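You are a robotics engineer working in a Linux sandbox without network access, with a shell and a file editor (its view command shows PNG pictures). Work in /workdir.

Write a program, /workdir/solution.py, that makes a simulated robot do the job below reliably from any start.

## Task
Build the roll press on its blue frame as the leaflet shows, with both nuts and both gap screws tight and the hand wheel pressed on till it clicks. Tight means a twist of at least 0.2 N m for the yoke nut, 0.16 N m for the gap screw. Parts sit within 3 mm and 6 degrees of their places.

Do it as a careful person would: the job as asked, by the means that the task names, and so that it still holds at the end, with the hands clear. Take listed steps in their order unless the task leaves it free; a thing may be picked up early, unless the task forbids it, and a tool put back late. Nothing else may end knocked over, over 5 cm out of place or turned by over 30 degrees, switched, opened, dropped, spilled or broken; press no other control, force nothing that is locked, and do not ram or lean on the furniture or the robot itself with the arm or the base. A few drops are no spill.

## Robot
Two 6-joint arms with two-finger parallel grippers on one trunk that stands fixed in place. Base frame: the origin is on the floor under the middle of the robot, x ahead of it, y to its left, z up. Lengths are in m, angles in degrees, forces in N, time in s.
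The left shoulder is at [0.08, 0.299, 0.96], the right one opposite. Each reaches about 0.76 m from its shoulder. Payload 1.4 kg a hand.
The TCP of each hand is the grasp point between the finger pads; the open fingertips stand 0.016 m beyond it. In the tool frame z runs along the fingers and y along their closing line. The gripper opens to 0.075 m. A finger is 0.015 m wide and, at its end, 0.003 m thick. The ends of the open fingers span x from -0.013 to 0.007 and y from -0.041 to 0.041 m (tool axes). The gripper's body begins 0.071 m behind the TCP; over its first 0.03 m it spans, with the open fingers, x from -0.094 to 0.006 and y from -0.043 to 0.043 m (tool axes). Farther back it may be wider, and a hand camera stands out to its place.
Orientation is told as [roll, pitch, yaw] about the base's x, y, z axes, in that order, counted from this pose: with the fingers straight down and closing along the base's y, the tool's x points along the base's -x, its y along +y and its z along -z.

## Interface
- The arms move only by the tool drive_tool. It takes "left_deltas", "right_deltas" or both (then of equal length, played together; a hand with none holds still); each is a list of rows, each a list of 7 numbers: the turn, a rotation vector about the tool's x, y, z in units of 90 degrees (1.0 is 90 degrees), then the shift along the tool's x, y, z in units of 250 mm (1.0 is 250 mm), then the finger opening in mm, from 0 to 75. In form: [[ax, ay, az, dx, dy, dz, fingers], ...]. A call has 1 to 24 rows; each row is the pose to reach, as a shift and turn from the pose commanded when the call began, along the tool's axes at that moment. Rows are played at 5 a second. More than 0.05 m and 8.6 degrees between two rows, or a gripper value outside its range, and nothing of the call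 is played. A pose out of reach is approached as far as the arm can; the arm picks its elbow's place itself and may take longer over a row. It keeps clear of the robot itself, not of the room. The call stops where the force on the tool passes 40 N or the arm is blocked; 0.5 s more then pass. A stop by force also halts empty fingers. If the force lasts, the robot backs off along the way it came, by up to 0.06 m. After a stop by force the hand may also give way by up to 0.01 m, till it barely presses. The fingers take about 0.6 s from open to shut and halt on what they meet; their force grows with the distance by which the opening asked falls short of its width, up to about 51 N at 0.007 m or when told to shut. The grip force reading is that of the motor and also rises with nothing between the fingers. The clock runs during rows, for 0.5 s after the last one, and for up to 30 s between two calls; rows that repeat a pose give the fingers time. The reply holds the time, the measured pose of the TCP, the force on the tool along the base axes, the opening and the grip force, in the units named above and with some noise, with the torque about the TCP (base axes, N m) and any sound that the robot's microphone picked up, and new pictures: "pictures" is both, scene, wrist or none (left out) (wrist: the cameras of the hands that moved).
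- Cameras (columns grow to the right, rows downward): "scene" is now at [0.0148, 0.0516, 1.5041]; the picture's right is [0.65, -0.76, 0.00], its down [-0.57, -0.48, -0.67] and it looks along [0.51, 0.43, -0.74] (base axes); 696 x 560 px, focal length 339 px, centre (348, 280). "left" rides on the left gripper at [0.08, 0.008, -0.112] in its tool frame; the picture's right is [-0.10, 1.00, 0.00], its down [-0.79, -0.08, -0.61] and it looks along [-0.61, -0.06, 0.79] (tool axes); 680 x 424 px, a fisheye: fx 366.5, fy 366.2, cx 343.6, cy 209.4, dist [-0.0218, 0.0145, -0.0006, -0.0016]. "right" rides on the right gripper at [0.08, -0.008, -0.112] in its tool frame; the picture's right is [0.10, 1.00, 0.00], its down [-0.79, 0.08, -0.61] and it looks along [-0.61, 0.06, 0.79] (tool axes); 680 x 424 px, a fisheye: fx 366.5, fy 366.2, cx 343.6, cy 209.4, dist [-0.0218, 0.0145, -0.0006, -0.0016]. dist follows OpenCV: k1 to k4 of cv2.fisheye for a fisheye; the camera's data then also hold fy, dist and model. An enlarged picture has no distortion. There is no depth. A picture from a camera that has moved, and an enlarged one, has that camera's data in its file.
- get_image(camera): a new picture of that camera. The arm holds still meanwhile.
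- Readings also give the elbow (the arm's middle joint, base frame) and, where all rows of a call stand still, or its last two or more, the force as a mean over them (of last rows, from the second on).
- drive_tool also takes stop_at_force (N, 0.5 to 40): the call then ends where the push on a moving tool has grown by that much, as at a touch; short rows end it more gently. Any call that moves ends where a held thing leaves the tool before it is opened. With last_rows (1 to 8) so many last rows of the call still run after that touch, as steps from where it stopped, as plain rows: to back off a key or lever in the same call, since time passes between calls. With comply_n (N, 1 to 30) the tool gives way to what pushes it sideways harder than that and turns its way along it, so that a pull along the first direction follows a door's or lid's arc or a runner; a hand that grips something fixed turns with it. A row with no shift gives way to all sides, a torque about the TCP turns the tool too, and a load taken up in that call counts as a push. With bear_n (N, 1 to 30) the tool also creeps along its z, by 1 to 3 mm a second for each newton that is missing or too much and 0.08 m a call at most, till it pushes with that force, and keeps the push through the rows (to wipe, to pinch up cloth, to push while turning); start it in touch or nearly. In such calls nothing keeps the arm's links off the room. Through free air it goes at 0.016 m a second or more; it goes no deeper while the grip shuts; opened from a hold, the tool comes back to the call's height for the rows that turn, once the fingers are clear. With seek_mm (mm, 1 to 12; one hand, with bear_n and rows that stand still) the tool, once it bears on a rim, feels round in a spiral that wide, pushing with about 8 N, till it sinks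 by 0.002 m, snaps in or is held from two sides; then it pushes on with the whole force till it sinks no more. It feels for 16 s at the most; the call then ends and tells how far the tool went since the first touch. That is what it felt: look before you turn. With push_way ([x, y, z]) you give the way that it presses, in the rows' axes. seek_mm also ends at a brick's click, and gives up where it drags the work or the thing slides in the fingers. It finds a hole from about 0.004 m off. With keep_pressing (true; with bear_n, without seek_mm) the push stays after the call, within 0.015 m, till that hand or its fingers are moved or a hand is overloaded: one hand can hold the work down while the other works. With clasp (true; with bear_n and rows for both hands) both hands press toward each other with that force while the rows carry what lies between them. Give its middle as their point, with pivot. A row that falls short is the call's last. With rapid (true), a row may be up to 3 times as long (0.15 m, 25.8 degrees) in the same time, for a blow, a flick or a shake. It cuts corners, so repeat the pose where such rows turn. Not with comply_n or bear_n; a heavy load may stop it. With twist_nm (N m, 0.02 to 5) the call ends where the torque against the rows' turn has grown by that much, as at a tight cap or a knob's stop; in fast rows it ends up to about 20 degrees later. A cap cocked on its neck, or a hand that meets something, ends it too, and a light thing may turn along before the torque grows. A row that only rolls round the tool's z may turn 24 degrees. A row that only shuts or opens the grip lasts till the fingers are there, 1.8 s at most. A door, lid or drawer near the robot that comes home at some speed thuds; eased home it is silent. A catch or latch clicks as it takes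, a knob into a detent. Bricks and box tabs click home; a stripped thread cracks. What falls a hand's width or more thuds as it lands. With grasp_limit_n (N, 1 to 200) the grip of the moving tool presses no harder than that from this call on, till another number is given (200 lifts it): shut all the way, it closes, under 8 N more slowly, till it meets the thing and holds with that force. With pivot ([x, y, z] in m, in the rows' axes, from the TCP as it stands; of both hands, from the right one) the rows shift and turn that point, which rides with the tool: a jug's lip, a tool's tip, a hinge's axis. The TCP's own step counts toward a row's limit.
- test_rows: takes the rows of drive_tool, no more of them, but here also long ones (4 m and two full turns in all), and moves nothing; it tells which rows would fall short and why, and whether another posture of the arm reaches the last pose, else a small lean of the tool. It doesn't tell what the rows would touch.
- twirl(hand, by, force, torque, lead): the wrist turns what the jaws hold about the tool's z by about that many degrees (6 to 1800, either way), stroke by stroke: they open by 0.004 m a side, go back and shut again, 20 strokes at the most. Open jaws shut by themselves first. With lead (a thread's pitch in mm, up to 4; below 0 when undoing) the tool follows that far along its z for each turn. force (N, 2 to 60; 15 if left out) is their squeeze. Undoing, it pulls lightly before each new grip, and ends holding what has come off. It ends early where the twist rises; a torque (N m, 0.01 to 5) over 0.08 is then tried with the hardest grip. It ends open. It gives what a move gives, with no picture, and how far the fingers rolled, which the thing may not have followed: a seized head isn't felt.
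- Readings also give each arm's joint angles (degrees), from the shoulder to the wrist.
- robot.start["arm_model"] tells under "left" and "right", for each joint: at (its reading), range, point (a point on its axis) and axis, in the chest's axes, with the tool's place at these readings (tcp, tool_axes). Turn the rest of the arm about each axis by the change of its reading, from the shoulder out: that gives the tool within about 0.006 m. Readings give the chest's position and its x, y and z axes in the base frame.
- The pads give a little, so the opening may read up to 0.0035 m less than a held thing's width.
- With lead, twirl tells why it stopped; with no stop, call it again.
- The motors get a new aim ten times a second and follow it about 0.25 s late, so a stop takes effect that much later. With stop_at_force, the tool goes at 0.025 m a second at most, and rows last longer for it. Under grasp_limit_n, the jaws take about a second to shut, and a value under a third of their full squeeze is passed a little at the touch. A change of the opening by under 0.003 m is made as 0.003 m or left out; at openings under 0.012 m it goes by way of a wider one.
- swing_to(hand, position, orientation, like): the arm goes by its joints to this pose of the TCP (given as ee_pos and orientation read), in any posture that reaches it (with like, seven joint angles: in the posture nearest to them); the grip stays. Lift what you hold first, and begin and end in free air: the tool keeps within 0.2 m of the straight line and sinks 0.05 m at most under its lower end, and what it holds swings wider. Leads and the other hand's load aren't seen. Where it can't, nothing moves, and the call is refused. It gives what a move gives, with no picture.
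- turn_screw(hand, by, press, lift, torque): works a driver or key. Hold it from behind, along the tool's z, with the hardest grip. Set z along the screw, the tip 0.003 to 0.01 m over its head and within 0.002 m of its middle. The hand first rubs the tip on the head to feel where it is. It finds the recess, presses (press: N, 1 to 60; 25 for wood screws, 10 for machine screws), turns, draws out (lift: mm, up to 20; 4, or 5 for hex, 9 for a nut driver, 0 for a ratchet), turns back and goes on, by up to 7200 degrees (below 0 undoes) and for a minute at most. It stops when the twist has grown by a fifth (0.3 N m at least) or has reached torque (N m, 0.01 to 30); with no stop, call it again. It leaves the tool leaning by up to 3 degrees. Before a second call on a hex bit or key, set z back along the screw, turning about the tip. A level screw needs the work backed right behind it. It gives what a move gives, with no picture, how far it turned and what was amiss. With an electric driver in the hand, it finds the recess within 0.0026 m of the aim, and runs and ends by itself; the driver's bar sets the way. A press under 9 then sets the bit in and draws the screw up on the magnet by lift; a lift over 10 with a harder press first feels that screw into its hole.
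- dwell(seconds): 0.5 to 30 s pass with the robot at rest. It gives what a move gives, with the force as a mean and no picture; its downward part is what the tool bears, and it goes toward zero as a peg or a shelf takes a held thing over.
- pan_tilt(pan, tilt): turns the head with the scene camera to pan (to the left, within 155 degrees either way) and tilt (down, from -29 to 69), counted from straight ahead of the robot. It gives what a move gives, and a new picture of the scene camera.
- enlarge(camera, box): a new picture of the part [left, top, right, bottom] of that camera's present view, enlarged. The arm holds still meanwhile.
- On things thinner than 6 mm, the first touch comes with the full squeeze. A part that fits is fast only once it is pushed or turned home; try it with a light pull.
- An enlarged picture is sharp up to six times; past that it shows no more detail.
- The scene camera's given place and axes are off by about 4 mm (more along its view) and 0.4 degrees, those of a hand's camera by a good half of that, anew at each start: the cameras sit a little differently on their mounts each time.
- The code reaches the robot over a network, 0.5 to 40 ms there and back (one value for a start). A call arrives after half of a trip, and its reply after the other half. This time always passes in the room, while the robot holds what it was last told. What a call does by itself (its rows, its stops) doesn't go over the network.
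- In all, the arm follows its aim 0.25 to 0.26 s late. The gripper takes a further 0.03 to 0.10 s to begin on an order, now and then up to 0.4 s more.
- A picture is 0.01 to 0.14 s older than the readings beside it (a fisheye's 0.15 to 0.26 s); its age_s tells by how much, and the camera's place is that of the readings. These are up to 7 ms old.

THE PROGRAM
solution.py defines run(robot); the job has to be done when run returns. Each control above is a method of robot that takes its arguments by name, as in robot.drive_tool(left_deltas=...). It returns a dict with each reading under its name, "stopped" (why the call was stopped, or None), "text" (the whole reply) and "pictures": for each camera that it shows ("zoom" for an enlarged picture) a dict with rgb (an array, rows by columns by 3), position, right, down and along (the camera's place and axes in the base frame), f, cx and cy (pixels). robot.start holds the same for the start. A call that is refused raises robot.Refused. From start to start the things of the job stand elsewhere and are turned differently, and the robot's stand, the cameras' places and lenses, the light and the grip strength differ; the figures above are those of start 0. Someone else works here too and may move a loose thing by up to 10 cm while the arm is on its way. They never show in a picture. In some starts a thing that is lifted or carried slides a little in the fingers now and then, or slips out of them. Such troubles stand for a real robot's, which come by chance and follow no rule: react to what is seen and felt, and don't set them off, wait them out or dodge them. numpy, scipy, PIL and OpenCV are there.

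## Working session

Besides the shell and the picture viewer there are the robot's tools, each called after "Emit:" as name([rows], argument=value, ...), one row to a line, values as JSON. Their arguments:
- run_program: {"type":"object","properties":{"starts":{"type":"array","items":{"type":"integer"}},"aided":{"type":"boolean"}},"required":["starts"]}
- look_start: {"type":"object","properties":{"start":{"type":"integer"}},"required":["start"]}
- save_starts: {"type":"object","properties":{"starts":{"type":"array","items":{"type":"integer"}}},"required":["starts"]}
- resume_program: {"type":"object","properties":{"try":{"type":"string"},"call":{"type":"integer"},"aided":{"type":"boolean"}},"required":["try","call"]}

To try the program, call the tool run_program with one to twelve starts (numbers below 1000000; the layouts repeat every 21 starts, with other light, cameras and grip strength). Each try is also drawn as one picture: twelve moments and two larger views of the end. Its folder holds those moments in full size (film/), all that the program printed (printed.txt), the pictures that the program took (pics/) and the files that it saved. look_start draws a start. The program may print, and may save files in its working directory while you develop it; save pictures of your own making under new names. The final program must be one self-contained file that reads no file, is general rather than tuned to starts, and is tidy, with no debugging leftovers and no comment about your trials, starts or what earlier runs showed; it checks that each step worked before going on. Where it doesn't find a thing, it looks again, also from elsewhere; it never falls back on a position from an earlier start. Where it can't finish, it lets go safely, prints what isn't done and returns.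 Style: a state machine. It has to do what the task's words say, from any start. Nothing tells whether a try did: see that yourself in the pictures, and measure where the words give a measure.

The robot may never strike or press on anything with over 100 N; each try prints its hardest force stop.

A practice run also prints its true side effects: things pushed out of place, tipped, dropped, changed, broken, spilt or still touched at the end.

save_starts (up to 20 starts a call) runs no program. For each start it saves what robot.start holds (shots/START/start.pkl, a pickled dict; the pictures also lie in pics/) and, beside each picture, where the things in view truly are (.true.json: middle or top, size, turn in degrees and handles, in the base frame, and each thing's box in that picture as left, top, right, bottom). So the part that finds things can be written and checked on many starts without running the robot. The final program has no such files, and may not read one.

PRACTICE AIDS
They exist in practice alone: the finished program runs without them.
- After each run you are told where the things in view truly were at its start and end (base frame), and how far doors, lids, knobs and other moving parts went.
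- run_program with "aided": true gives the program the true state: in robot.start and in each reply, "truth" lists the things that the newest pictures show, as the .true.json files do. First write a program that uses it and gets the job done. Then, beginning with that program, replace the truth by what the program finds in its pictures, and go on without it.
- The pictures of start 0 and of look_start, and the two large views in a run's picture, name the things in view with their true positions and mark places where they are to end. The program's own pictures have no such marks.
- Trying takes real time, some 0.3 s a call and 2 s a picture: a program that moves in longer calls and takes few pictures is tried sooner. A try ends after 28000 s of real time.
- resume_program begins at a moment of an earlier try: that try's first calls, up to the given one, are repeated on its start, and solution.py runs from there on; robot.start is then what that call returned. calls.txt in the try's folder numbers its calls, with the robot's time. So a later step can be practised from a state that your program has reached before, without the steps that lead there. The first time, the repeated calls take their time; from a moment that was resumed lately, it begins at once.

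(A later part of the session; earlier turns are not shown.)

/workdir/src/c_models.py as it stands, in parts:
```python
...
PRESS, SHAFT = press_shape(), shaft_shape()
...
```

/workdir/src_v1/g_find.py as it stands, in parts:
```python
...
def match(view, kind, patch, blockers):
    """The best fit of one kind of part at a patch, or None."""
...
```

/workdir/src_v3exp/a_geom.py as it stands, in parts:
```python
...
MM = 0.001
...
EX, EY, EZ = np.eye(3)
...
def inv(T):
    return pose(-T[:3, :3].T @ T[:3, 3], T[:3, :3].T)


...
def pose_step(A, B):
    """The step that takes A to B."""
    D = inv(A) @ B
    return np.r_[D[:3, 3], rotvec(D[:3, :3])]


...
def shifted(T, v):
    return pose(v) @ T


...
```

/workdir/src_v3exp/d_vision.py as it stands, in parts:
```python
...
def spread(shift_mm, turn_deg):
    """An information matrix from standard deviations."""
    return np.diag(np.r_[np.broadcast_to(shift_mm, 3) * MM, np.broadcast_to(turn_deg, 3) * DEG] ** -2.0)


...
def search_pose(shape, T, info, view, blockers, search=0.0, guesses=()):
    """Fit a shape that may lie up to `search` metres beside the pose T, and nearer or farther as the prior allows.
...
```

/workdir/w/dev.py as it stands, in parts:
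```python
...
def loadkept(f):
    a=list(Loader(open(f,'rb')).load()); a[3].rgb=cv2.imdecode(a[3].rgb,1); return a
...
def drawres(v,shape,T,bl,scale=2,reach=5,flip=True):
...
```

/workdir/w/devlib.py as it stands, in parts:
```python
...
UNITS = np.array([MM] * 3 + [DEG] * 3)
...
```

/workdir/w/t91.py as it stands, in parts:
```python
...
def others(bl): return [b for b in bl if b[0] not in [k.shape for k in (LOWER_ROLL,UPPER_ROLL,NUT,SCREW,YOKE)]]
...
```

```bash
cd /workdir && cat src/d_vision.py
```

```text
# ---------------------------------------------------------------- pictures

class View:
    """A picture with its camera; `T` is the camera's pose in whatever frame the caller works in."""

    def __init__(self, picture, T=None):
        self.rgb = np.ascontiguousarray(picture["rgb"])
        axes = np.array([picture[k] for k in ("right", "down", "along")], float).T
        self.told = pose(picture["position"], Rotation.from_matrix(axes).as_matrix())
        self.T = self.told if T is None else T
        self.f = np.array([picture["f"], picture.get("fy", picture["f"])], float)
        self.centre = np.array([picture["cx"], picture["cy"]], float) - 0.5
        self.dist = picture.get("dist")
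        self.extent = np.array(self.rgb.shape[1::-1])
        self.cache = {}

    def at(self, T):
        other = View.__new__(View)
        other.__dict__.update(self.__dict__, T=T)
        return other

    def project(self, P):
        C = apply(inv(self.T), P)
        if self.dist is None:
            return C[..., :2] / np.maximum(C[..., 2:], 1e-3) * self.f + self.centre
        r = np.maximum(np.linalg.norm(C[..., :2], axis=-1, keepdims=True), 1e-9)
        a = np.arctan2(r, C[..., 2:])
        bent = a * np.polyval(np.r_[np.asarray(self.dist)[::-1], 1], np.minimum(a, 1.4) ** 2)
        return C[..., :2] / r * bent * self.f + self.centre

    def rays(self, uv):
        xy = (np.asarray(uv, float) - self.centre) / self.f
        if self.dist is None:
            return unit(np.concatenate([xy, np.ones_like(xy[..., :1])], -1)) @ self.T[:3, :3].T
        bent = np.maximum(np.linalg.norm(xy, axis=-1, keepdims=True), 1e-9)
        a = bent
        for _ in range(5):
            a = bent / np.polyval(np.r_[np.asarray(self.dist)[::-1], 1], a ** 2)
        return np.concatenate([xy / bent * np.sin(a), np.cos(a)], -1) @ self.T[:3, :3].T

    def on_level(self, uv, z):
        d = self.rays(uv)
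        return self.T[:3, 3] + d * (z - self.T[2, 3]) / np.minimum(d[..., 2:], -1e-3)

    def inside(self, uv, margin=0):
        return ((uv >= margin) & (uv <= self.extent - 1 - margin)).all(-1)

    def smooth(self, blur):
        if blur not in self.cache:
            self.cache[blur] = cv2.GaussianBlur(self.rgb.astype(np.float32), (0, 0), blur)
        return self.cache[blur]


def sample(image, uv):
    flat = uv.reshape(len(uv), -1, 2).astype(np.float32)
    values = cv2.remap(image, flat, None, cv2.INTER_LINEAR, borderMode=cv2.BORDER_REPLICATE)
    return values.reshape(uv.shape[:-1] + image.shape[2:])


def ramp(x, low, high):
    return np.clip((x - low) / (high - low), 0, 1)


def likeness(rgb, colour):
    """How much each pixel looks like the named material, from 0 to 1."""
    r, g, b = np.moveaxis(rgb, -1, 0)
    total = r + g + b + 20
    if colour == "blue":
        return ramp((b - 0.65 * r - 0.35 * g) / total, 0.09, 0.17)
    if colour == "bronze":
        return ramp((r - b) / total, 0.09, 0.17) * ramp(g / (r + 5), 0.33, 0.43)
    if colour == "yellow":
        return ramp((g - b) / total, 0.13, 0.23) * ramp((r - g) / total, -0.04, 0.0)
    if colour == "red":
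        return ramp((r - 1.7 * g) / total, 0.03, 0.13) * ramp((g - b) / total, 0.14, 0.09)
    if colour == "green":
        return ramp((g - 0.75 * r - 0.25 * b) / total, 0.05, 0.1) * ramp((g - b) / total, -0.01, 0.02)
    grey = ramp((np.maximum(np.maximum(r, g), b) - np.minimum(np.minimum(r, g), b)) / total, 0.16, 0.1)
    if colour == "grey":
        return grey
    if colour == "white":
        return grey * ramp(total, 200, 300)
    if colour == "black":
        return grey * ramp(total, 300, 200)
    return np.ones_like(total)


MODEL_ERROR = 0.15 * MM  # how far the shapes may be from the real things


class Fit:
    """A fitted pose with its information matrix and the share of the outline that the pictures confirm."""

    def __init__(self, T, info, share=0.0, merit=0.0, count=0):
        self.T, self.info, self.share, self.merit, self.count = T, info, share, merit, count


def seen_edges(shape, T, view, blockers):
    """The shape's outline in a picture: points, pixels, outward normals, colours, contour flags."""
    eye = view.T[:3, 3]
    P, along, side, colour, contour, index = shape.outline(apply(inv(T), eye))
    world = apply(T, P)
    uv = view.project(world)
    tangent = view.project(apply(T, P + 1e-4 * along)) - uv
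    across = view.project(apply(T, P + 1e-4 * side)) - uv
    keep = view.inside(uv, 4) & (np.linalg.norm(tangent, axis=1) > 0.25 * np.linalg.norm(across, axis=1))
    for other, place, grow in blockers:
        if keep.any():
            back = inv(place)
            keep[keep] = ~other.hides(apply(back, eye), apply(back, world[keep]), grow)
    normal = unit(tangent[:, ::-1] * [1, -1])
    normal *= np.sign((normal * across).sum(1))[:, None]
    return P[keep], uv[keep], normal[keep], colour[keep], contour[keep], index[keep]


def edge_strength(view, uv, normal, colour, contour, reach):
    """The strength of a fitting edge at steps along each normal, and those steps in pixels."""
    pitch = max(0.5, reach / 12)
    steps = np.arange(-np.ceil(reach / pitch) - 4, np.ceil(reach / pitch) + 5) * pitch
    lanes = np.array([-1.5, 0, 1.5])[:, None, None] * max(1, pitch) * (normal[:, ::-1] * [1, -1])[:, None, None, :]
    where = uv[:, None, None, :] + lanes + steps[:, None] * normal[:, None, None, :]
    profile = sample(view.smooth(0.7 if pitch < 1 else 1.5), where).mean(1)
    change = profile[:, 2:] - profile[:, :-2]
    grey = change.mean(-1, keepdims=True)
    level = profile[:, 1:-1].mean(-1) + 40
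    strength = np.sqrt(3 * grey[..., 0] ** 2 + 4 * ((change - grey) ** 2).sum(-1)) / level / min(2 * pitch, 2.0)
    for c in np.unique(colour):
        rows = colour == c
        like = likeness(profile[rows], COLOURS[c])
        strength[rows, 3:-3] *= 0.1 + 0.9 * cv2.blur(like, (3, 1))[:, :-8]
    return strength[:, 3:-3], steps[4:-4]


def nearest_edges(view, uv, normal, colour, contour, reach):
    """For each point the offset of the likeliest edge along its normal, and a weight for it."""
    strength, steps = edge_strength(view, uv, normal, colour, contour, reach)
    mid = strength[:, 1:-1]
    peak = (mid >= strength[:, :-2]) & (mid > strength[:, 2:])
    merit = np.sqrt(mid) * peak * np.exp(-0.5 * (steps[1:-1] / (0.6 * reach)) ** 2)
    k = merit.argmax(1)
    rows = np.arange(len(k))
    a, b, c = (strength[rows, k + i] for i in range(3))
    offset = steps[k + 1] + (steps[1] - steps[0]) * np.clip(0.5 * (a - c) / np.minimum(a - 2 * b + c, -1e-9), -0.5, 0.5)
    weight = ramp(b, 0.03, 0.16) * peak[rows, k] * np.where(contour, 1.0, 0.25)
    return offset, weight


def pixel_slopes(view, T, P, normal):
    """How the points move along their normals with a step of the pose."""
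    uv = view.project(apply(T, P))
    J = np.stack([((view.project(apply(T, P + 1e-5 * e)) - uv) * normal).sum(1) * 1e5 for e in np.eye(3)], 1)
    return np.hstack([J, np.cross(P, J)])


def spread(shift_mm, turn_deg):
    """An information matrix from standard deviations."""
    return np.diag(np.r_[np.broadcast_to(shift_mm, 3) * MM, np.broadcast_to(turn_deg, 3) * DEG] ** -2.0)


def fit_pose(shape, T0, info0, views, blockers=(), reach=8.0, start=None):
    """Lay the shape's outline on the edges in the views, with the prior pose T0; reach is in pixels."""
    T = T0 if start is None else start
    reaches = [r for r in (32, 20, 13, 8, 5) if r < 0.8 * reach]
    for r in [reach] + reaches + [3.0, 2.5]:
        found = []
        for view in views:
            P, uv, normal, colour, contour, _ = seen_edges(shape, T, view, blockers)
            if len(P):
                offset, weight = nearest_edges(view, uv, normal, colour, contour, r)
                rough = np.hypot(1, MODEL_ERROR * view.f[0] / np.linalg.norm(apply(T, P) - view.T[:3, 3], axis=1))
                found.append((pixel_slopes(view, T, P, normal), offset, weight, contour, rough))
        if not found:
            return Fit(T0, info0)
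        J, offset, weight, contour, rough = (np.concatenate(x) for x in zip(*found))
        scale = np.maximum(0.6 * rough, r / 5)
        prior = pose_step(T0, T)
        d = np.zeros(6)
        for k in (2.5, 1.8, 1.3, 1.0, 1.0):
            w = weight / (1 + ((offset - J @ d) / (k * scale)) ** 2) ** 2 / (3 * scale) ** 2
            info = info0 + J.T @ (J * w[:, None])
            d = np.linalg.solve(info, J.T @ (w * offset) - info0 @ prior)
        T = step_pose(T, d)
    agree = np.minimum(weight * np.where(contour, 1, 4) * 1.5, 1) / (1 + ((offset - J @ d) / rough) ** 4)
    share = agree[contour].sum() / (contour.sum() + 5)
    return Fit(T, info, share, agree.sum() / (len(agree) + 10), int(agree[contour].sum()))


def coarse_maps(view, pitch):
    """The picture shrunk by `pitch`: its colours, and the direction and strength of its edges."""
    if ("coarse", pitch) not in view.cache:
        small = cv2.resize(view.smooth(0.7), None, fx=1 / pitch, fy=1 / pitch, interpolation=cv2.INTER_AREA)
        level = cv2.blur(small.mean(-1), (3, 3))[..., None] + 40
        gx, gy = (cv2.Sobel(small, cv2.CV_32F, i, 1 - i) / level for i in (1, 0))
        doubled = cv2.GaussianBlur(np.dstack([(gx * gx - gy * gy).sum(-1), 2 * (gx * gy).sum(-1)]), (0, 0), 0.7)
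        doubled /= np.linalg.norm(doubled, axis=-1, keepdims=True) + 0.15
        colours = np.dstack([likeness(small, colour) for colour in COLOURS])
        view.cache["coarse", pitch] = colours, doubled
    return view.cache["coarse", pitch]


def best_slide(view, things, blockers, reach, pitch, points=90):
    """The shift of the picture, in pixels, that lays the outlines of (shape, pose) best on its edges."""
    found = [seen_edges(shape, T, view, blockers) for shape, T in things]
    uv, normal, colour, contour = (np.concatenate([f[i] for f in found]) for i in (1, 2, 3, 4))
    if contour.sum() < 12:
        return np.zeros(2), 0.0
    pick = np.flatnonzero(contour)
    pick = pick[np.linspace(0, len(pick) - 1, min(points, len(pick))).astype(int)]
    pitch = max(1.0, round(2 * pitch) / 2)
    uv, normal, colour = (uv[pick] + 0.5) / pitch - 0.5, normal[pick], colour[pick, None]
    colours, doubled = coarse_maps(view, pitch)
    steps = np.arange(-int(reach / pitch), int(reach / pitch) + 1)
    grid = np.stack(np.meshgrid(steps, steps), -1).reshape(-1, 2)

    def cells(offset):
        at = np.rint(uv + offset * normal).astype(int)[:, None] + grid
        return np.clip(at[..., 1], 0, len(colours) - 1), np.clip(at[..., 0], 0, colours.shape[1] - 1)

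    wanted = np.c_[normal[:, 0] ** 2 - normal[:, 1] ** 2, 2 * normal[:, 0] * normal[:, 1]]
    edge = np.maximum((doubled[cells(0)] * wanted[:, None]).sum(-1), 0)
    inner, outer = (colours[cells(offset) + (colour,)] for offset in (-1.5, 2))
    merit = ((0.25 + 0.75 * inner) * edge * 0.7 + 0.3 * inner * (1 - outer)).mean(0)
    merit *= 1 - 0.05 * (grid ** 2).sum(1) / max(1, steps[-1] ** 2)
    return grid[merit.argmax()] * pitch, float(merit.max())


def slid(view, T, point, shift):
    """The pose T swung about the camera so that the point appears shifted by so many pixels."""
    at = np.clip(view.project(point), 0, view.extent)
    return turned(T, view.T[:3, 3], np.cross(view.rays(at), view.rays(at + shift)))


def search_pose(shape, T, info, view, blockers, search=0.0, guesses=()):
    """Fit a shape that may lie up to `search` metres beside the pose T, and nearer or farther as the prior allows.
    The guesses are steps from the best fit to poses that look much like it."""
    def worth(fit):
        step = pose_step(T, fit.T)
        return fit.merit - 0.004 * step @ info @ step

    centre = apply(T, np.vstack([shape.middle, seen_edges(shape, T, view, blockers)[0]]).mean(0))
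    ray = centre - view.T[:3, 3]
    scale = view.f[0] / norm(ray)
    fits = [fit_pose(shape, T, info, [view], blockers, 2 * MM * scale)]
    if search > 0:
        along = T[:3, :3].T @ unit(ray)
        step = 1.2 * MM * norm(ray) / shape.size
        count = int(np.clip(2.5 * np.sqrt(along @ np.linalg.inv(info)[:3, :3] @ along) / step, 0, 2) + 0.5)
        pitch = max(search / 16, 0.5 * MM) * scale
        for depth in np.arange(-count, count + 1) * step:
            start = shifted(T, depth * unit(ray))
            start = slid(view, start, centre, best_slide(view, [(shape, start)], blockers, search * scale, pitch)[0])
            fits.append(fit_pose(shape, T, info, [view], blockers, max(3 * pitch, 0.05 * shape.size * scale), start))
    fit = max(fits, key=worth)
    fit = max([fit] + [fit_pose(shape, T, info, [view], blockers, 2 * MM * scale, fit.T @ guess) for guess in guesses], key=worth)
    replay(shape, T, info, view, blockers, search, fit)  # DEV
    return fit
```

```bash
cd /workdir && export OMP_NUM_THREADS=1 && ls runs/045_start234/ | grep '^k12[23]' ; python3 w/t91.py 045_start234:1233,1234 055_start234:1239,1246,1249,1259
```

```text
k1224_feedtable.pkl
k1227_feedtable.pkl
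k1233_frame.pkl
k1234_frame.pkl
k1235_feedtable.pkl
k1239_frame.pkl
1233 old 0.21 [-0.2 -0.2 -0.4  0.  -0.  -0. ] best 0.52 133 [ 7.8 -0.4  1.8  0.1 -0.1 -0.2] std 0.29 [-4.2 -1.6 -4.8]
1234 old 0.36 [ 3.9 -0.5 -3.1  0.1  0.  -0.1] best 0.54 138 [ 7.9 -0.3  1.8  0.1 -0.1 -0.2] std 0.3 [-4.3 -1.7 -4.7]
1239 old 0.42 [-0.3 -0.7  1.3 -0.1  0.2 -0.1] best 0.62 229 [ 1.2  3.1  2.7 -0.2 -0.1 -0. ] std 0.53 [-1.4 -1.2  0.1]
1246 old 0.34 [-0.1 -0.   1.1 -0.   0.   0. ] best 0.44 179 [ 5.2  1.  -0.4 -0.2  0.  -0.1] std 0.44 [-0.9  0.2 -0.2]
1249 old 0.52 [ 0.3  0.2  0.8 -0.1  0.1 -0. ] best 0.52 222 [ 3.4 -0.2  1.2 -0.1 -0.1 -0. ] std 0.49 [-1.4  0.1 -0.2]
1259 old 0.39 [ 0.1 -0.4 -0.2  0.  -0.   0. ] best 0.41 167 [ 7.2  1.9 -1.7 -0.1 -0.  -0.1] std 0.39 [-0.4 -0.1 -0.2]
```

View /workdir/w/m1.png

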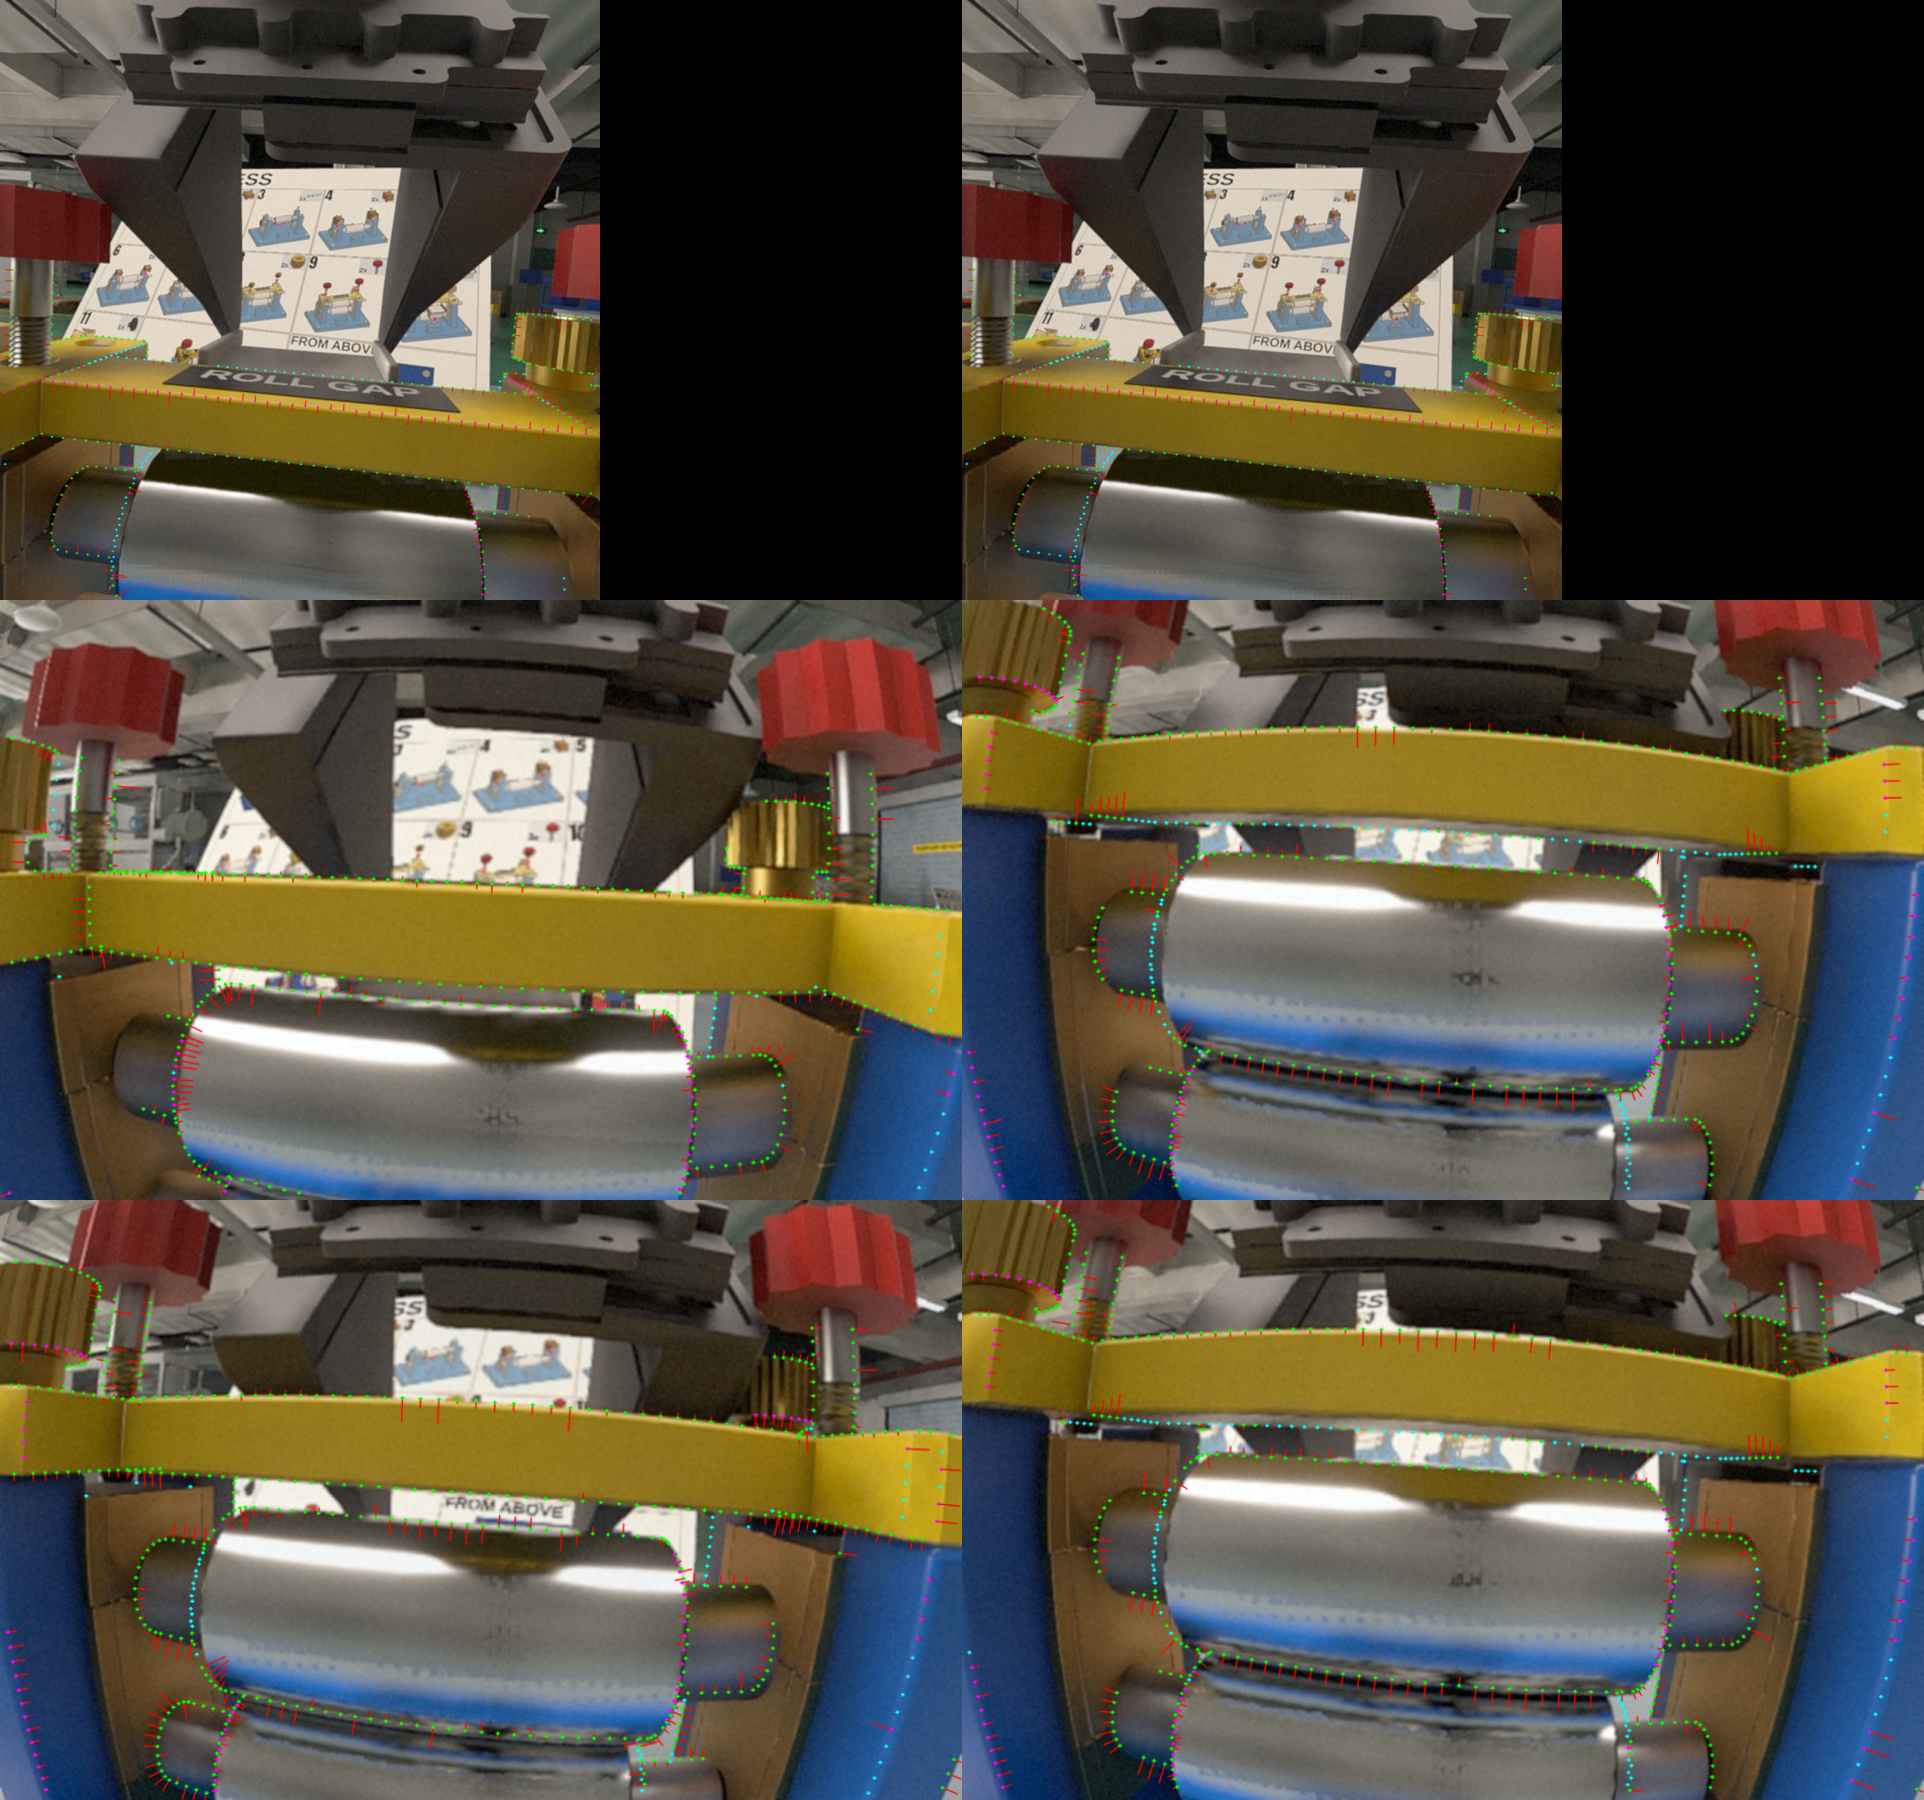

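```bash
cd /workdir && export OMP_NUM_THREADS=1 && grep -n "plan rear\|plan front" runs/045_start22[2-6]/notes.txt | cut -c1-150; ls runs/ | tail -40 | tr '\n' ' '; cat w/devlib.py | sed -n 1,200p
```

```text
runs/045_start222/notes.txt:613:[931 2047s] plan rear feed table spare (13.2, [('r', 28), ('l', 214)], 28) [ 0.51 -0.39 -0.77] [ 0.64  0.   -0.77] 0.0
runs/045_start222/notes.txt:623:[950 2070s] plan rear feed table spare (13.3, [('r', 62), ('l', 214)], 28) [ 0.51 -0.39 -0.77] [ 0.64  0.   -0.77] 0.0
runs/045_start222/notes.txt:636:[974 2111s] plan rear feed table rear  (7.6, [('l', 214)], 23) [ 0.75  0.   -0.66] [ 0.75  0.   -0.66] 3.214
runs/045_start222/notes.txt:663:[1013 2177s] plan front feed table front (4.0, [('r', 32)], 0) [ 0.79  0.36 -0.5 ] [ 0.87  0.   -0.5 ] 0.0
runs/045_start222/notes.txt:671:[1029 2195s] plan front feed table front (4.0, [('r', 65)], 0) [ 0.75  0.34 -0.57] [ 0.82  0.   -0.57] 0.0
runs/045_start223/notes.txt:620:[876 1984s] plan rear feed table rear  (8.6, [('r', 215)], 16) [ 0.76 -0.11 -0.64] [ 0.77  0.   -0.64] 4.286
runs/045_start224/notes.txt:634:[938 2016s] plan rear feed table spare (12.8, [('r', 27), ('l', 213)], 32) [ 0.57  0.02 -0.82] [ 0.57  0.   -0.82] 0.0
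runs/045_start224/notes.txt:649:[963 2050s] plan rear feed table rear  (7.4, [('l', 213)], 24) [ 0.74  0.03 -0.67] [ 0.74  0.   -0.67] 2.143
runs/045_start224/notes.txt:681:[1037 2149s] plan front feed table front (2.8, [('r', 64)], 0) [ 0.75  0.18 -0.64] [ 0.77  0.   -0.64] 0.0
runs/045_start225/notes.txt:658:[987 2047s] plan rear feed table rear  (8.9, [('r', 216)], 14) [ 0.65 -0.42 -0.63] [ 0.78  0.   -0.63] 7.5
runs/045_start225/notes.txt:685:[1029 2106s] plan front feed table front (0.8, [('r', 60)], 1) [ 0.43 -0.25 -0.87] [ 0.5   0.   -0.87] 0.0
runs/045_start226/notes.txt:663:[1005 2178s] plan rear feed table spare (10.6, [('r', 23), ('l', 211)], 19) [ 0.26 -0.01 -0.97] [ 0.26  0.   -0.97] 0.
runs/045_start226/notes.txt:676:[1026 2210s] plan rear feed table rear  (6.3, [('l', 211)], 27) [ 0.72  0.   -0.69] [ 0.72  0.   -0.69] 0.0
runs/045_start226/notes.txt:719:[1157 2375s] plan front feed table front (2.1, [('r', 63)], 0) [ 0.71 -0.04 -0.71] [ 0.71  0.   -0.71] 0.0
038_start218 039_start206 040_start206 041_start206 042_start206 043_start212 043_start213 043_start214 043_start215 043_start216 043_start217 043_start219 043_start220 043_start221 043_start227 043_start231 043_start239 044_start213 045_start222 045_start223 045_start224 045_start225 045_start226 045_start228 045_start229 045_start230 045_start234 045_start235 045_start237 045_start260 046_start223 047_start223 048_start223 049_start223 050_start223 051_start234 052_start223 053_start234 054_start234 055_start234 # ---------------------------------------------------------------- development only
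import glob, io, os, pickle, time, traceback
UNITS = np.array([MM] * 3 + [DEG] * 3)
np.set_printoptions(precision=2, suppress=True, linewidth=200)
DEV = dict(n=0, pic=0, log=[], t=0.0, robot=None, stop=None)
def note(*a):
    with open("notes.txt", "a") as f:
        print(f"[{DEV['n']} {DEV['t']:.0f}s]", *[round(float(x), 3) if isinstance(x, (float, np.floating)) else x for x in a], file=f)
def trace(tag, arm, **k):
    DEV["log"].append(dict(tag=tag, n=DEV["n"], hand=arm.hand, q=arm.q.copy(), angles=arm.angles(), state=arm.state.copy(), wrench=np.r_[arm.force, arm.torque], weight=arm.weight, width=arm.width, **k))
    if tag == "settled": note("  settled", k["tries"], round(k["size"], 2), k["miss"] / UNITS)
    if tag == "locate": note("  locate", round(k["share"], 2), k["step"] / UNITS, "chi", round(k["chi"], 1))
def replay(shape, T, info, view, blockers, search, fit):
    if DEV.get("kept") == (DEV["n"], id(shape)): return
    DEV["kept"] = (DEV["n"], id(shape))
    name = [k.name for k in KINDS if k.shape is shape] + ["frame" if shape in (FRAME, YOKED) else "other"]
    v = view.at(view.T); v.rgb = cv2.imencode(".jpg", view.rgb, [cv2.IMWRITE_JPEG_QUALITY, 96, cv2.IMWRITE_JPEG_SAMPLING_FACTOR, cv2.IMWRITE_JPEG_SAMPLING_FACTOR_444])[1]; v.cache = {}
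    with open(f"k{DEV['n']:04d}_{name[0].replace(' ', '')}.pkl", "wb") as f: Saver(f).dump((shape, T, info, v, blockers, search, fit))
def _names():
    d = {id(v): ("g", k) for k, v in globals().items() if isinstance(v, (type, Shape)) and getattr(v, "__module__", __name__) == __name__}
    for i, k in enumerate(KINDS):
        d[id(k)] = ("K", i); d[id(k.shape)] = ("S", i)
        d.update({id(g): ("G", (i, j)) for j, g in enumerate(k.grips)})
    d[id(DEV["robot"])] = ("r", 0); d.pop(id(None), None)
    return d
class Old: pass
VERBOSE = False
OLD_KINDS = {"lower half": HALF, "upper half": HALF, "double": DOUBLE, "lower roll": LOWER_ROLL, "upper roll": UPPER_ROLL, "yoke": YOKE, "nut": NUT, "screw": SCREW, "table": TABLE, "wheel": WHEEL}
OLD_SHAPES = {k: v.shape for k, v in OLD_KINDS.items()}
OLD_STANDS = {"lower roll": RACK, "upper roll": RACK, "screw": SCREW_BLOCK, "wheel": CRADLE}
def converted(job):
    """An old checkpoint at a choose state, in the new classes."""
    if job.bench is not None and not hasattr(job.bench, "fixtures"): job.bench.fixtures = [(LEAFLET, pose((0.22, 0, 0))), (CHEST, job.bench.base)]
    fresh = {s.name: s for s in press_seats()}
    for s in job.seats:
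        if s.name in fresh: s.__dict__.update(fresh[s.name].__dict__)
    if not job.seats or not isinstance(job.seats[0].kind, str): return job
    seats = press_seats(); done = len(seats) - len(job.seats)
    bench = Bench(job.bench.base); bench.stands = job.bench.stands
    bench.top += [T[:2, 3] for _, T in bench.stands] + [np.array([-0.2, -0.1]), np.array([-0.2, 0.1])] * (done > 0)
    bench.press += [(s.kind.shape, s.T) for s in seats[:done]]
    for p in job.bench.parts:
        over = turned(np.eye(4), HALF.shape.middle, np.pi * EY) if p.kind == "upper half" else np.eye(4)
        bench.add(Part(OLD_KINDS[p.kind], p.T @ over, OLD_STANDS.get(p.kind)))
    job.bench, job.seats, job.hands = bench, seats[done:], job.arms
    job.height = job.winding = None
    for a in job.arms: a.load = None
    return job
class Saver(pickle.Pickler):
    def persistent_id(s, o):
        if not hasattr(s, "names"): s.names = _names()
        if isinstance(o, dict) and "pictures" in o and "text" in o: return ("v", {k: v for k, v in o.items() if k != "pictures"})
        if isinstance(o, Shape) and hasattr(o, "key"): return ("h", o.key)
        return s.names.get(id(o))
class Loader(pickle.Unpickler):
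    def persistent_load(s, p):
        return {"g": lambda k: globals().get(k, Old), "s": OLD_SHAPES.get, "t": OLD_STANDS.get, "K": lambda i: KINDS[i], "S": lambda i: KINDS[i].shape, "G": lambda k: KINDS[k[0]].grips[k[1]], "r": lambda k: DEV["robot"], "v": lambda k: k, "h": lambda k: gripper_shape(*k)}[p[0]](p[1])
_gripper_shape = gripper_shape
def gripper_shape(*k):
    s = _gripper_shape(*k); s.key = k; return s
class Counting:
    def __init__(s, robot): s.r = robot; s.start = robot.start; s.Refused = robot.Refused
    def __getattr__(s, name):
        def call(**k):
            r = getattr(s.r, name)(**k); DEV["n"] += 1; DEV["t"] = r.get("t", DEV["t"])
            for cam, p in r.get("pictures", {}).items():
                if name in ("enlarge", "get_image"): DEV["last"] = (DEV["n"], cam)
            if r.get("stopped"): note("STOPPED", name, r["stopped"])
            if r.get("heard"): note("HEARD", r["heard"])
            for line in r["text"].splitlines():
                if "short" in line.lower(): note("SHORT", line[:160])
            return r
        return call
def checkpoint(job, state):
    name = state.__name__
    note("==", name, job.seats[0].name if job.seats else "")
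    if job.wide is not None: job.wide.cache = {}
    wide = job.wide.rgb if job.wide is not None else None
    if job.wide is not None: job.wide.rgb = None
    for a in job.arms + job.hands: a.lens.rgb = None
    with open(f"c{DEV['n']:04d}_{name}.ck", "wb") as f: Saver(f).dump((job, name, DEV["n"]))
    if job.wide is not None: job.wide.rgb = wide
    pickle.dump(DEV["log"], open("log.pkl", "wb"))
    if STOP and STOP(job, name): raise SystemExit
def develop(robot):
    DEV["robot"] = Counting(robot)
    try:
        if RESUME and robot.start["t"] > 0:
            job, name, DEV["n"] = Loader(open(RESUME, "rb")).load()
            job = converted(job)
            fresh = Job(type("R", (), dict(start=pickle.load(open("/workdir/shots/1/start.pkl", "rb")))))
            for k, v in fresh.__dict__.items(): job.__dict__.setdefault(k, v)
            for a in job.arms:
                for k, v in fresh.hands[0].__dict__.items(): a.__dict__.setdefault(k, np.copy(v) if isinstance(v, np.ndarray) else v)
            if EXPERIMENT: EXPERIMENT(job)
            else: job.run(getattr(job, RESUME_STATE or name))
        else:
            job = Job(DEV["robot"]); job.run(job.begin)
    except SystemExit: pass
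    except Exception:
        note(traceback.format_exc()); print(traceback.format_exc()[-600:])
    pickle.dump(DEV["log"], open("log.pkl", "wb"))
    return True
RESUME = RESUME_STATE = STOP = EXPERIMENT = None
def snap(job, arm=None, at=None, r=0.05, tag=""):
    """Save close pictures of a spot from the scene camera and the hand camera."""
    at = job.move.seat.at(job.move.seat.entry)[:3, 3] if at is None else np.asarray(at, float)
    job.wide.rgb = np.zeros((560, 696, 3), np.uint8) if job.wide.rgb is None else job.wide.rgb
    v = enlarged(job.robot, job.wide, around(at, r, (-r, r)))
    if v is not None: cv2.imwrite(f"s{DEV['n']:04d}_scene{tag}.jpg", v.rgb[:, :, ::-1])
    if arm is not None:
        v = arm.look(around(at, 0.6 * r, (-0.6 * r, 0.6 * r)), 70); cv2.imwrite(f"s{DEV['n']:04d}_hand{tag}.jpg", v.rgb[::-1, ::-1, ::-1])
def brief(r):
    return " | ".join(l for l in r["text"].splitlines() if not l.startswith(("left_", "right_", "t:", "chest", "head ")))[:500]

def offset(job):
    T, seat = job.move.arm.held(), job.move.seat
    return pose_step(seat.T, T @ inv(seat.kind.own_turn(seat.T[:3, :3].T @ T[:3, :3]))) / UNITS
def keep_views(views):
    out = []
    for view in views:
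        if view is not None:
            v = view.at(view.T); v.rgb = cv2.imencode(".jpg", view.rgb, [cv2.IMWRITE_JPEG_QUALITY, 96, cv2.IMWRITE_JPEG_SAMPLING_FACTOR, cv2.IMWRITE_JPEG_SAMPLING_FACTOR_444])[1]; v.cache = {}; out.append(v)
    with open(f"v{DEV['n']:04d}.pkl", "wb") as f: Saver(f).dump(out)
```

```bash
cd /workdir && export OMP_NUM_THREADS=1 && cat > w/t92.py <<'E'
import sys; args=sys.argv[1:]; sys.argv=sys.argv[:1]
exec(open('/workdir/w/t91.py').read())
import re
def best2(shape,T,info,v,bl):
    fs=[search_pose(shape,shifted(T,d*MM*EX),info,v,bl,8*MM) for d in (-9,-4.5,0,4.5,9)]
    return max(fs,key=lambda f:f.merit)
for run in args:
    L=open(f'/workdir/runs/{run}/notes.txt').read().splitlines()
    pl=[(int(re.match(r'\[(\d+)',l).group(1)),l) for l in L if ' plan ' in l]+[(99999,'')]
    for (a,l),(b,_) in zip(pl,pl[1:]):
        if 'rear feed table rear' in l:
            fs=[f for f in sorted(glob.glob(f'/workdir/runs/{run}/k*_frame.pkl')) if a<int(f.split('/')[-1][1:5])<b][:4]
            for f in fs:
                shape,T,info,v,bl,search,fit=loadkept(f)
                loose=np.linalg.inv(np.linalg.inv(info)+np.linalg.inv(spread(3,0.1)))
                r=best2(PRESS,T,loose,v,others(bl))
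                print(run[-3:],f.split('/')[-1][1:5],'cam',(v.T[:3,3]/MM).round(0),'old',round(fit.share,2),(pose_step(T,fit.T)/UNITS).round(1)[:3],'new',round(r.share,2),(pose_step(T,r.T)/UNITS).round(1)[:3],'diff',(pose_step(fit.T,r.T)/UNITS).round(1)[:3],flush=True)
            break
E
(python3 w/t92.py 045_start222 045_start223 045_start224 045_start225 045_start226 045_start228 > /tmp/a.txt &) ; python3 w/t92.py 045_start229 045_start234 045_start235 045_start237 045_start260 > /tmp/b.txt; sleep 20; cat /tmp/a.txt /tmp/b.txt
```

```text
222 0991 cam [-77.   5. 139.] old 0.49 [ 0.1 -0.7  0.4] new 0.51 [ 0.8 -0.1  0.2] diff [ 0.6  0.5 -0.2]
222 0997 cam [-73.   2. 115.] old 0.67 [-0.5 -0.7 -0.4] new 0.57 [-1.9 -1.6 -0.3] diff [-1.4 -0.9  0.1]
222 1000 cam [-73.   4. 110.] old 0.6 [-0.1 -0.1  0. ] new 0.59 [-1.4 -1.1  0. ] diff [-1.3 -1.  -0. ]
222 1003 cam [-74.   4. 100.] old 0.34 [-0.1 -0.1  0.3] new 0.46 [-1.5 -1.8 -0.1] diff [-1.4 -1.6 -0.4]
223 0890 cam [-79.  -4. 144.] old 0.19 [-2.   0.9 -2.3] new 0.44 [ 3.2 -3.   1.1] diff [ 5.2 -3.9  3.4]
223 0891 cam [-79.  -4. 144.] old 0.21 [ 1.4 -2.9  1.2] new 0.47 [ 3.1 -3.1  1.2] diff [ 1.7 -0.2 -0. ]
223 0898 cam [-79.  -7. 111.] old 0.54 [-0.1  0.7  1. ] new 0.5 [0.6 4.1 0.8] diff [ 0.7  3.5 -0.1]
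223 0910 cam [-78.  -9. 108.] old 0.57 [ 0.5 -0.2  0.1] new 0.5 [-0.4 -0.1 -0.2] diff [-0.9  0.1 -0.3]
224 0976 cam [-81.  10. 150.] old 0.69 [ 0.5 -0.9 -0.4] new 0.64 [ 0.6 -0.9 -0.4] diff [ 0.1  0.  -0. ]
224 0983 cam [-77.   9. 128.] old 0.55 [-0.5 -1.3 -0.1] new 0.55 [-0.4 -0.4  0. ] diff [0.  1.  0.2]
224 1000 cam [-80.  13. 110.] old 0.62 [-0.3 -0.   0.6] new 0.56 [-0.7  0.7  0.6] diff [-0.3  0.7 -0. ]
224 1010 cam [-79.  13. 110.] old 0.66 [-0.  -0.1 -0.3] new 0.57 [-0.4  0.6 -0.3] diff [-0.3  0.8 -0. ]
225 1002 cam [-81.  -6. 137.] old 0.45 [ 2.5 -2.8  1.6] new 0.56 [ 1.7 -2.9  1.7] diff [-0.7 -0.1  0.1]
225 1012 cam [-78.  -6. 105.] old 0.75 [-1.2  0.8  0.4] new 0.59 [-2.5  2.1  0.2] diff [-1.4  1.3 -0.2]
225 1016 cam [-77.  -7. 102.] old 0.42 [-0.2  0.2  0.3] new 0.46 [-1.7  1.3  0. ] diff [-1.5  1.1 -0.3]
225 1019 cam [-78.  -7.  94.] old 0.4 [-0.1  0.  -0.1] new 0.43 [-1.   0.8 -0.3] diff [-0.9  0.8 -0.2]
226 1045 cam [-82.  10. 143.] old 0.5 [ 0.2 -1.8  0.8] new 0.47 [ 0.1 -2.   0.8] diff [-0.1 -0.1  0. ]
226 1054 cam [-79.   5. 117.] old 0.54 [-0.  -0.4  0.6] new 0.54 [ 1.5 -3.3  0.6] diff [ 1.5 -2.9 -0.1]
226 1067 cam [-79.   7. 114.] old 0.56 [0.9 0.8 0.3] new 0.5 [ 2.  -1.3  0.2] diff [ 1.1 -2.1 -0.1]
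226 1075 cam [-79.   6. 115.] old 0.45 [ 0.  -0.3 -0.1] new 0.5 [4.3 0.4 0.1] diff [4.3 0.7 0.2]
228 0960 cam [-83.  -3. 138.] old 0.46 [ 2.  -1.6  1.6] new 0.48 [ 2.2 -1.6  1.6] diff [0.2 0.  0. ]
229 1123 cam [-79.   1. 152.] old 0.45 [ 2.2 -1.8  1.8] new 0.51 [ 2.5 -1.7  1.6] diff [ 0.3  0.1 -0.1]
229 1130 cam [-82.  -7. 107.] old 0.66 [-2.1  3.3  1. ] new 0.53 [-1.7  3.9  1. ] diff [0.4 0.6 0. ]
229 1145 cam [-78.  -7. 108.] old 0.64 [ 0.  -0.5 -0.5] new 0.53 [-1.4 -0.5 -0.6] diff [-1.4  0.  -0.1]
229 1159 cam [-76.  -6. 111.] old 0.66 [0.1 0.4 0.4] new 0.55 [0.4 0.6 0.4] diff [ 0.3  0.1 -0. ]
234 1233 cam [-79.  -5. 144.] old 0.21 [-0.2 -0.2 -0.4] new 0.52 [ 7.8 -0.4  1.8] diff [ 8.  -0.3  2.1]
234 1234 cam [-79.  -5. 144.] old 0.36 [ 3.9 -0.5 -3.1] new 0.53 [ 7.9 -0.3  1.8] diff [3.9 0.2 4.9]
234 1239 cam [-68.  -5. 111.] old 0.05 [ 0. -0. -0.] new 0.53 [4.4 4.8 4.1] diff [4.4 4.8 4.1]
234 1240 cam [-68.  -5. 111.] old 0.58 [3.7 3.8 4. ] new 0.54 [3.2 4.4 3.9] diff [-0.4  0.6 -0. ]
235 1022 cam [-79.  -5. 137.] old 0.42 [ 2.3 -2.1  1.1] new 0.48 [ 2.3 -2.5  1.1] diff [ 0.  -0.4 -0. ]
235 1029 cam [-75.  -6. 105.] old 0.69 [-0.3  0.2  0.3] new 0.54 [-2.3  1.3  0. ] diff [-1.9  1.  -0.2]
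235 1032 cam [-75.  -5. 105.] old 0.67 [-0.1  0.1  0.3] new 0.57 [-2.1  1.1  0.1] diff [-2.   1.1 -0.2]
235 1035 cam [-76.  -5.  97.] old 0.32 [-0.1  0.1  0.1] new 0.42 [-0.6  0.9 -0. ] diff [-0.4  0.7 -0.1]
237 1043 cam [-80.   9. 161.] old 0.49 [ 2.4  1.  -0.7] new 0.63 [ 2.  -7.6 -0.4] diff [-0.4 -8.6  0.3]
260 0936 cam [-39.  12. 238.] old 0.67 [-0.1 -1.1  0.2] new 0.6 [-0.2 -1.1  0.3] diff [-0.1  0.1  0.1]
260 0941 cam [-35.   7. 212.] old 0.52 [-1.   0.5  0.3] new 0.57 [-1.3  0.5  0.5] diff [-0.3 -0.   0.2]
260 0945 cam [-34.   7. 210.] old 0.5 [-0.3  0.   0.1] new 0.51 [-0.7  0.1  0.2] diff [-0.4  0.1  0.1]
260 0948 cam [-32.   7. 198.] old 0.45 [-0.3  0.1  0.2] new 0.48 [-1.   0.1  0.4] diff [-0.7  0.1  0.1]
```

```bash
cd /workdir && export OMP_NUM_THREADS=1 && cat > w/t93.py <<'E'
import sys; args=sys.argv[1:]; sys.argv=sys.argv[:1]
exec(open('/workdir/w/t91.py').read())
def best2(shape,T,info,v,bl):
    fs=[search_pose(shape,shifted(T,d*MM*EX),info,v,bl,8*MM) for d in (-9,-4.5,0,4.5,9)]
    return max(fs,key=lambda f:f.merit)
rows=[]
for a in args:
    run,n=a.split(':')
    shape,T,info,v,bl,search,fit=loadkept(glob.glob(f'/workdir/runs/{run}/k{int(n):04d}_frame.pkl')[0])
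    loose=np.linalg.inv(np.linalg.inv(info)+np.linalg.inv(spread(3,0.1)))
    r=best2(PRESS,T,loose,v,others(bl))
    ims=[drawres(v,PRESS,t,others(bl),scale=1.4) for t in (fit.T,r.T)]
    ims=[cv2.resize(im,None,fx=560/im.shape[0],fy=560/im.shape[0],interpolation=cv2.INTER_AREA) for im in ims]
    ims=[cv2.copyMakeBorder(i,0,0,0,900-i.shape[1],0) for i in ims]
    rows.append(np.hstack(ims))
cv2.imwrite('/workdir/w/m1.png',np.vstack(rows))
E
python3 w/t93.py 045_start237:1043 045_start226:1054 045_start223:898
```

```text
(no output)
```

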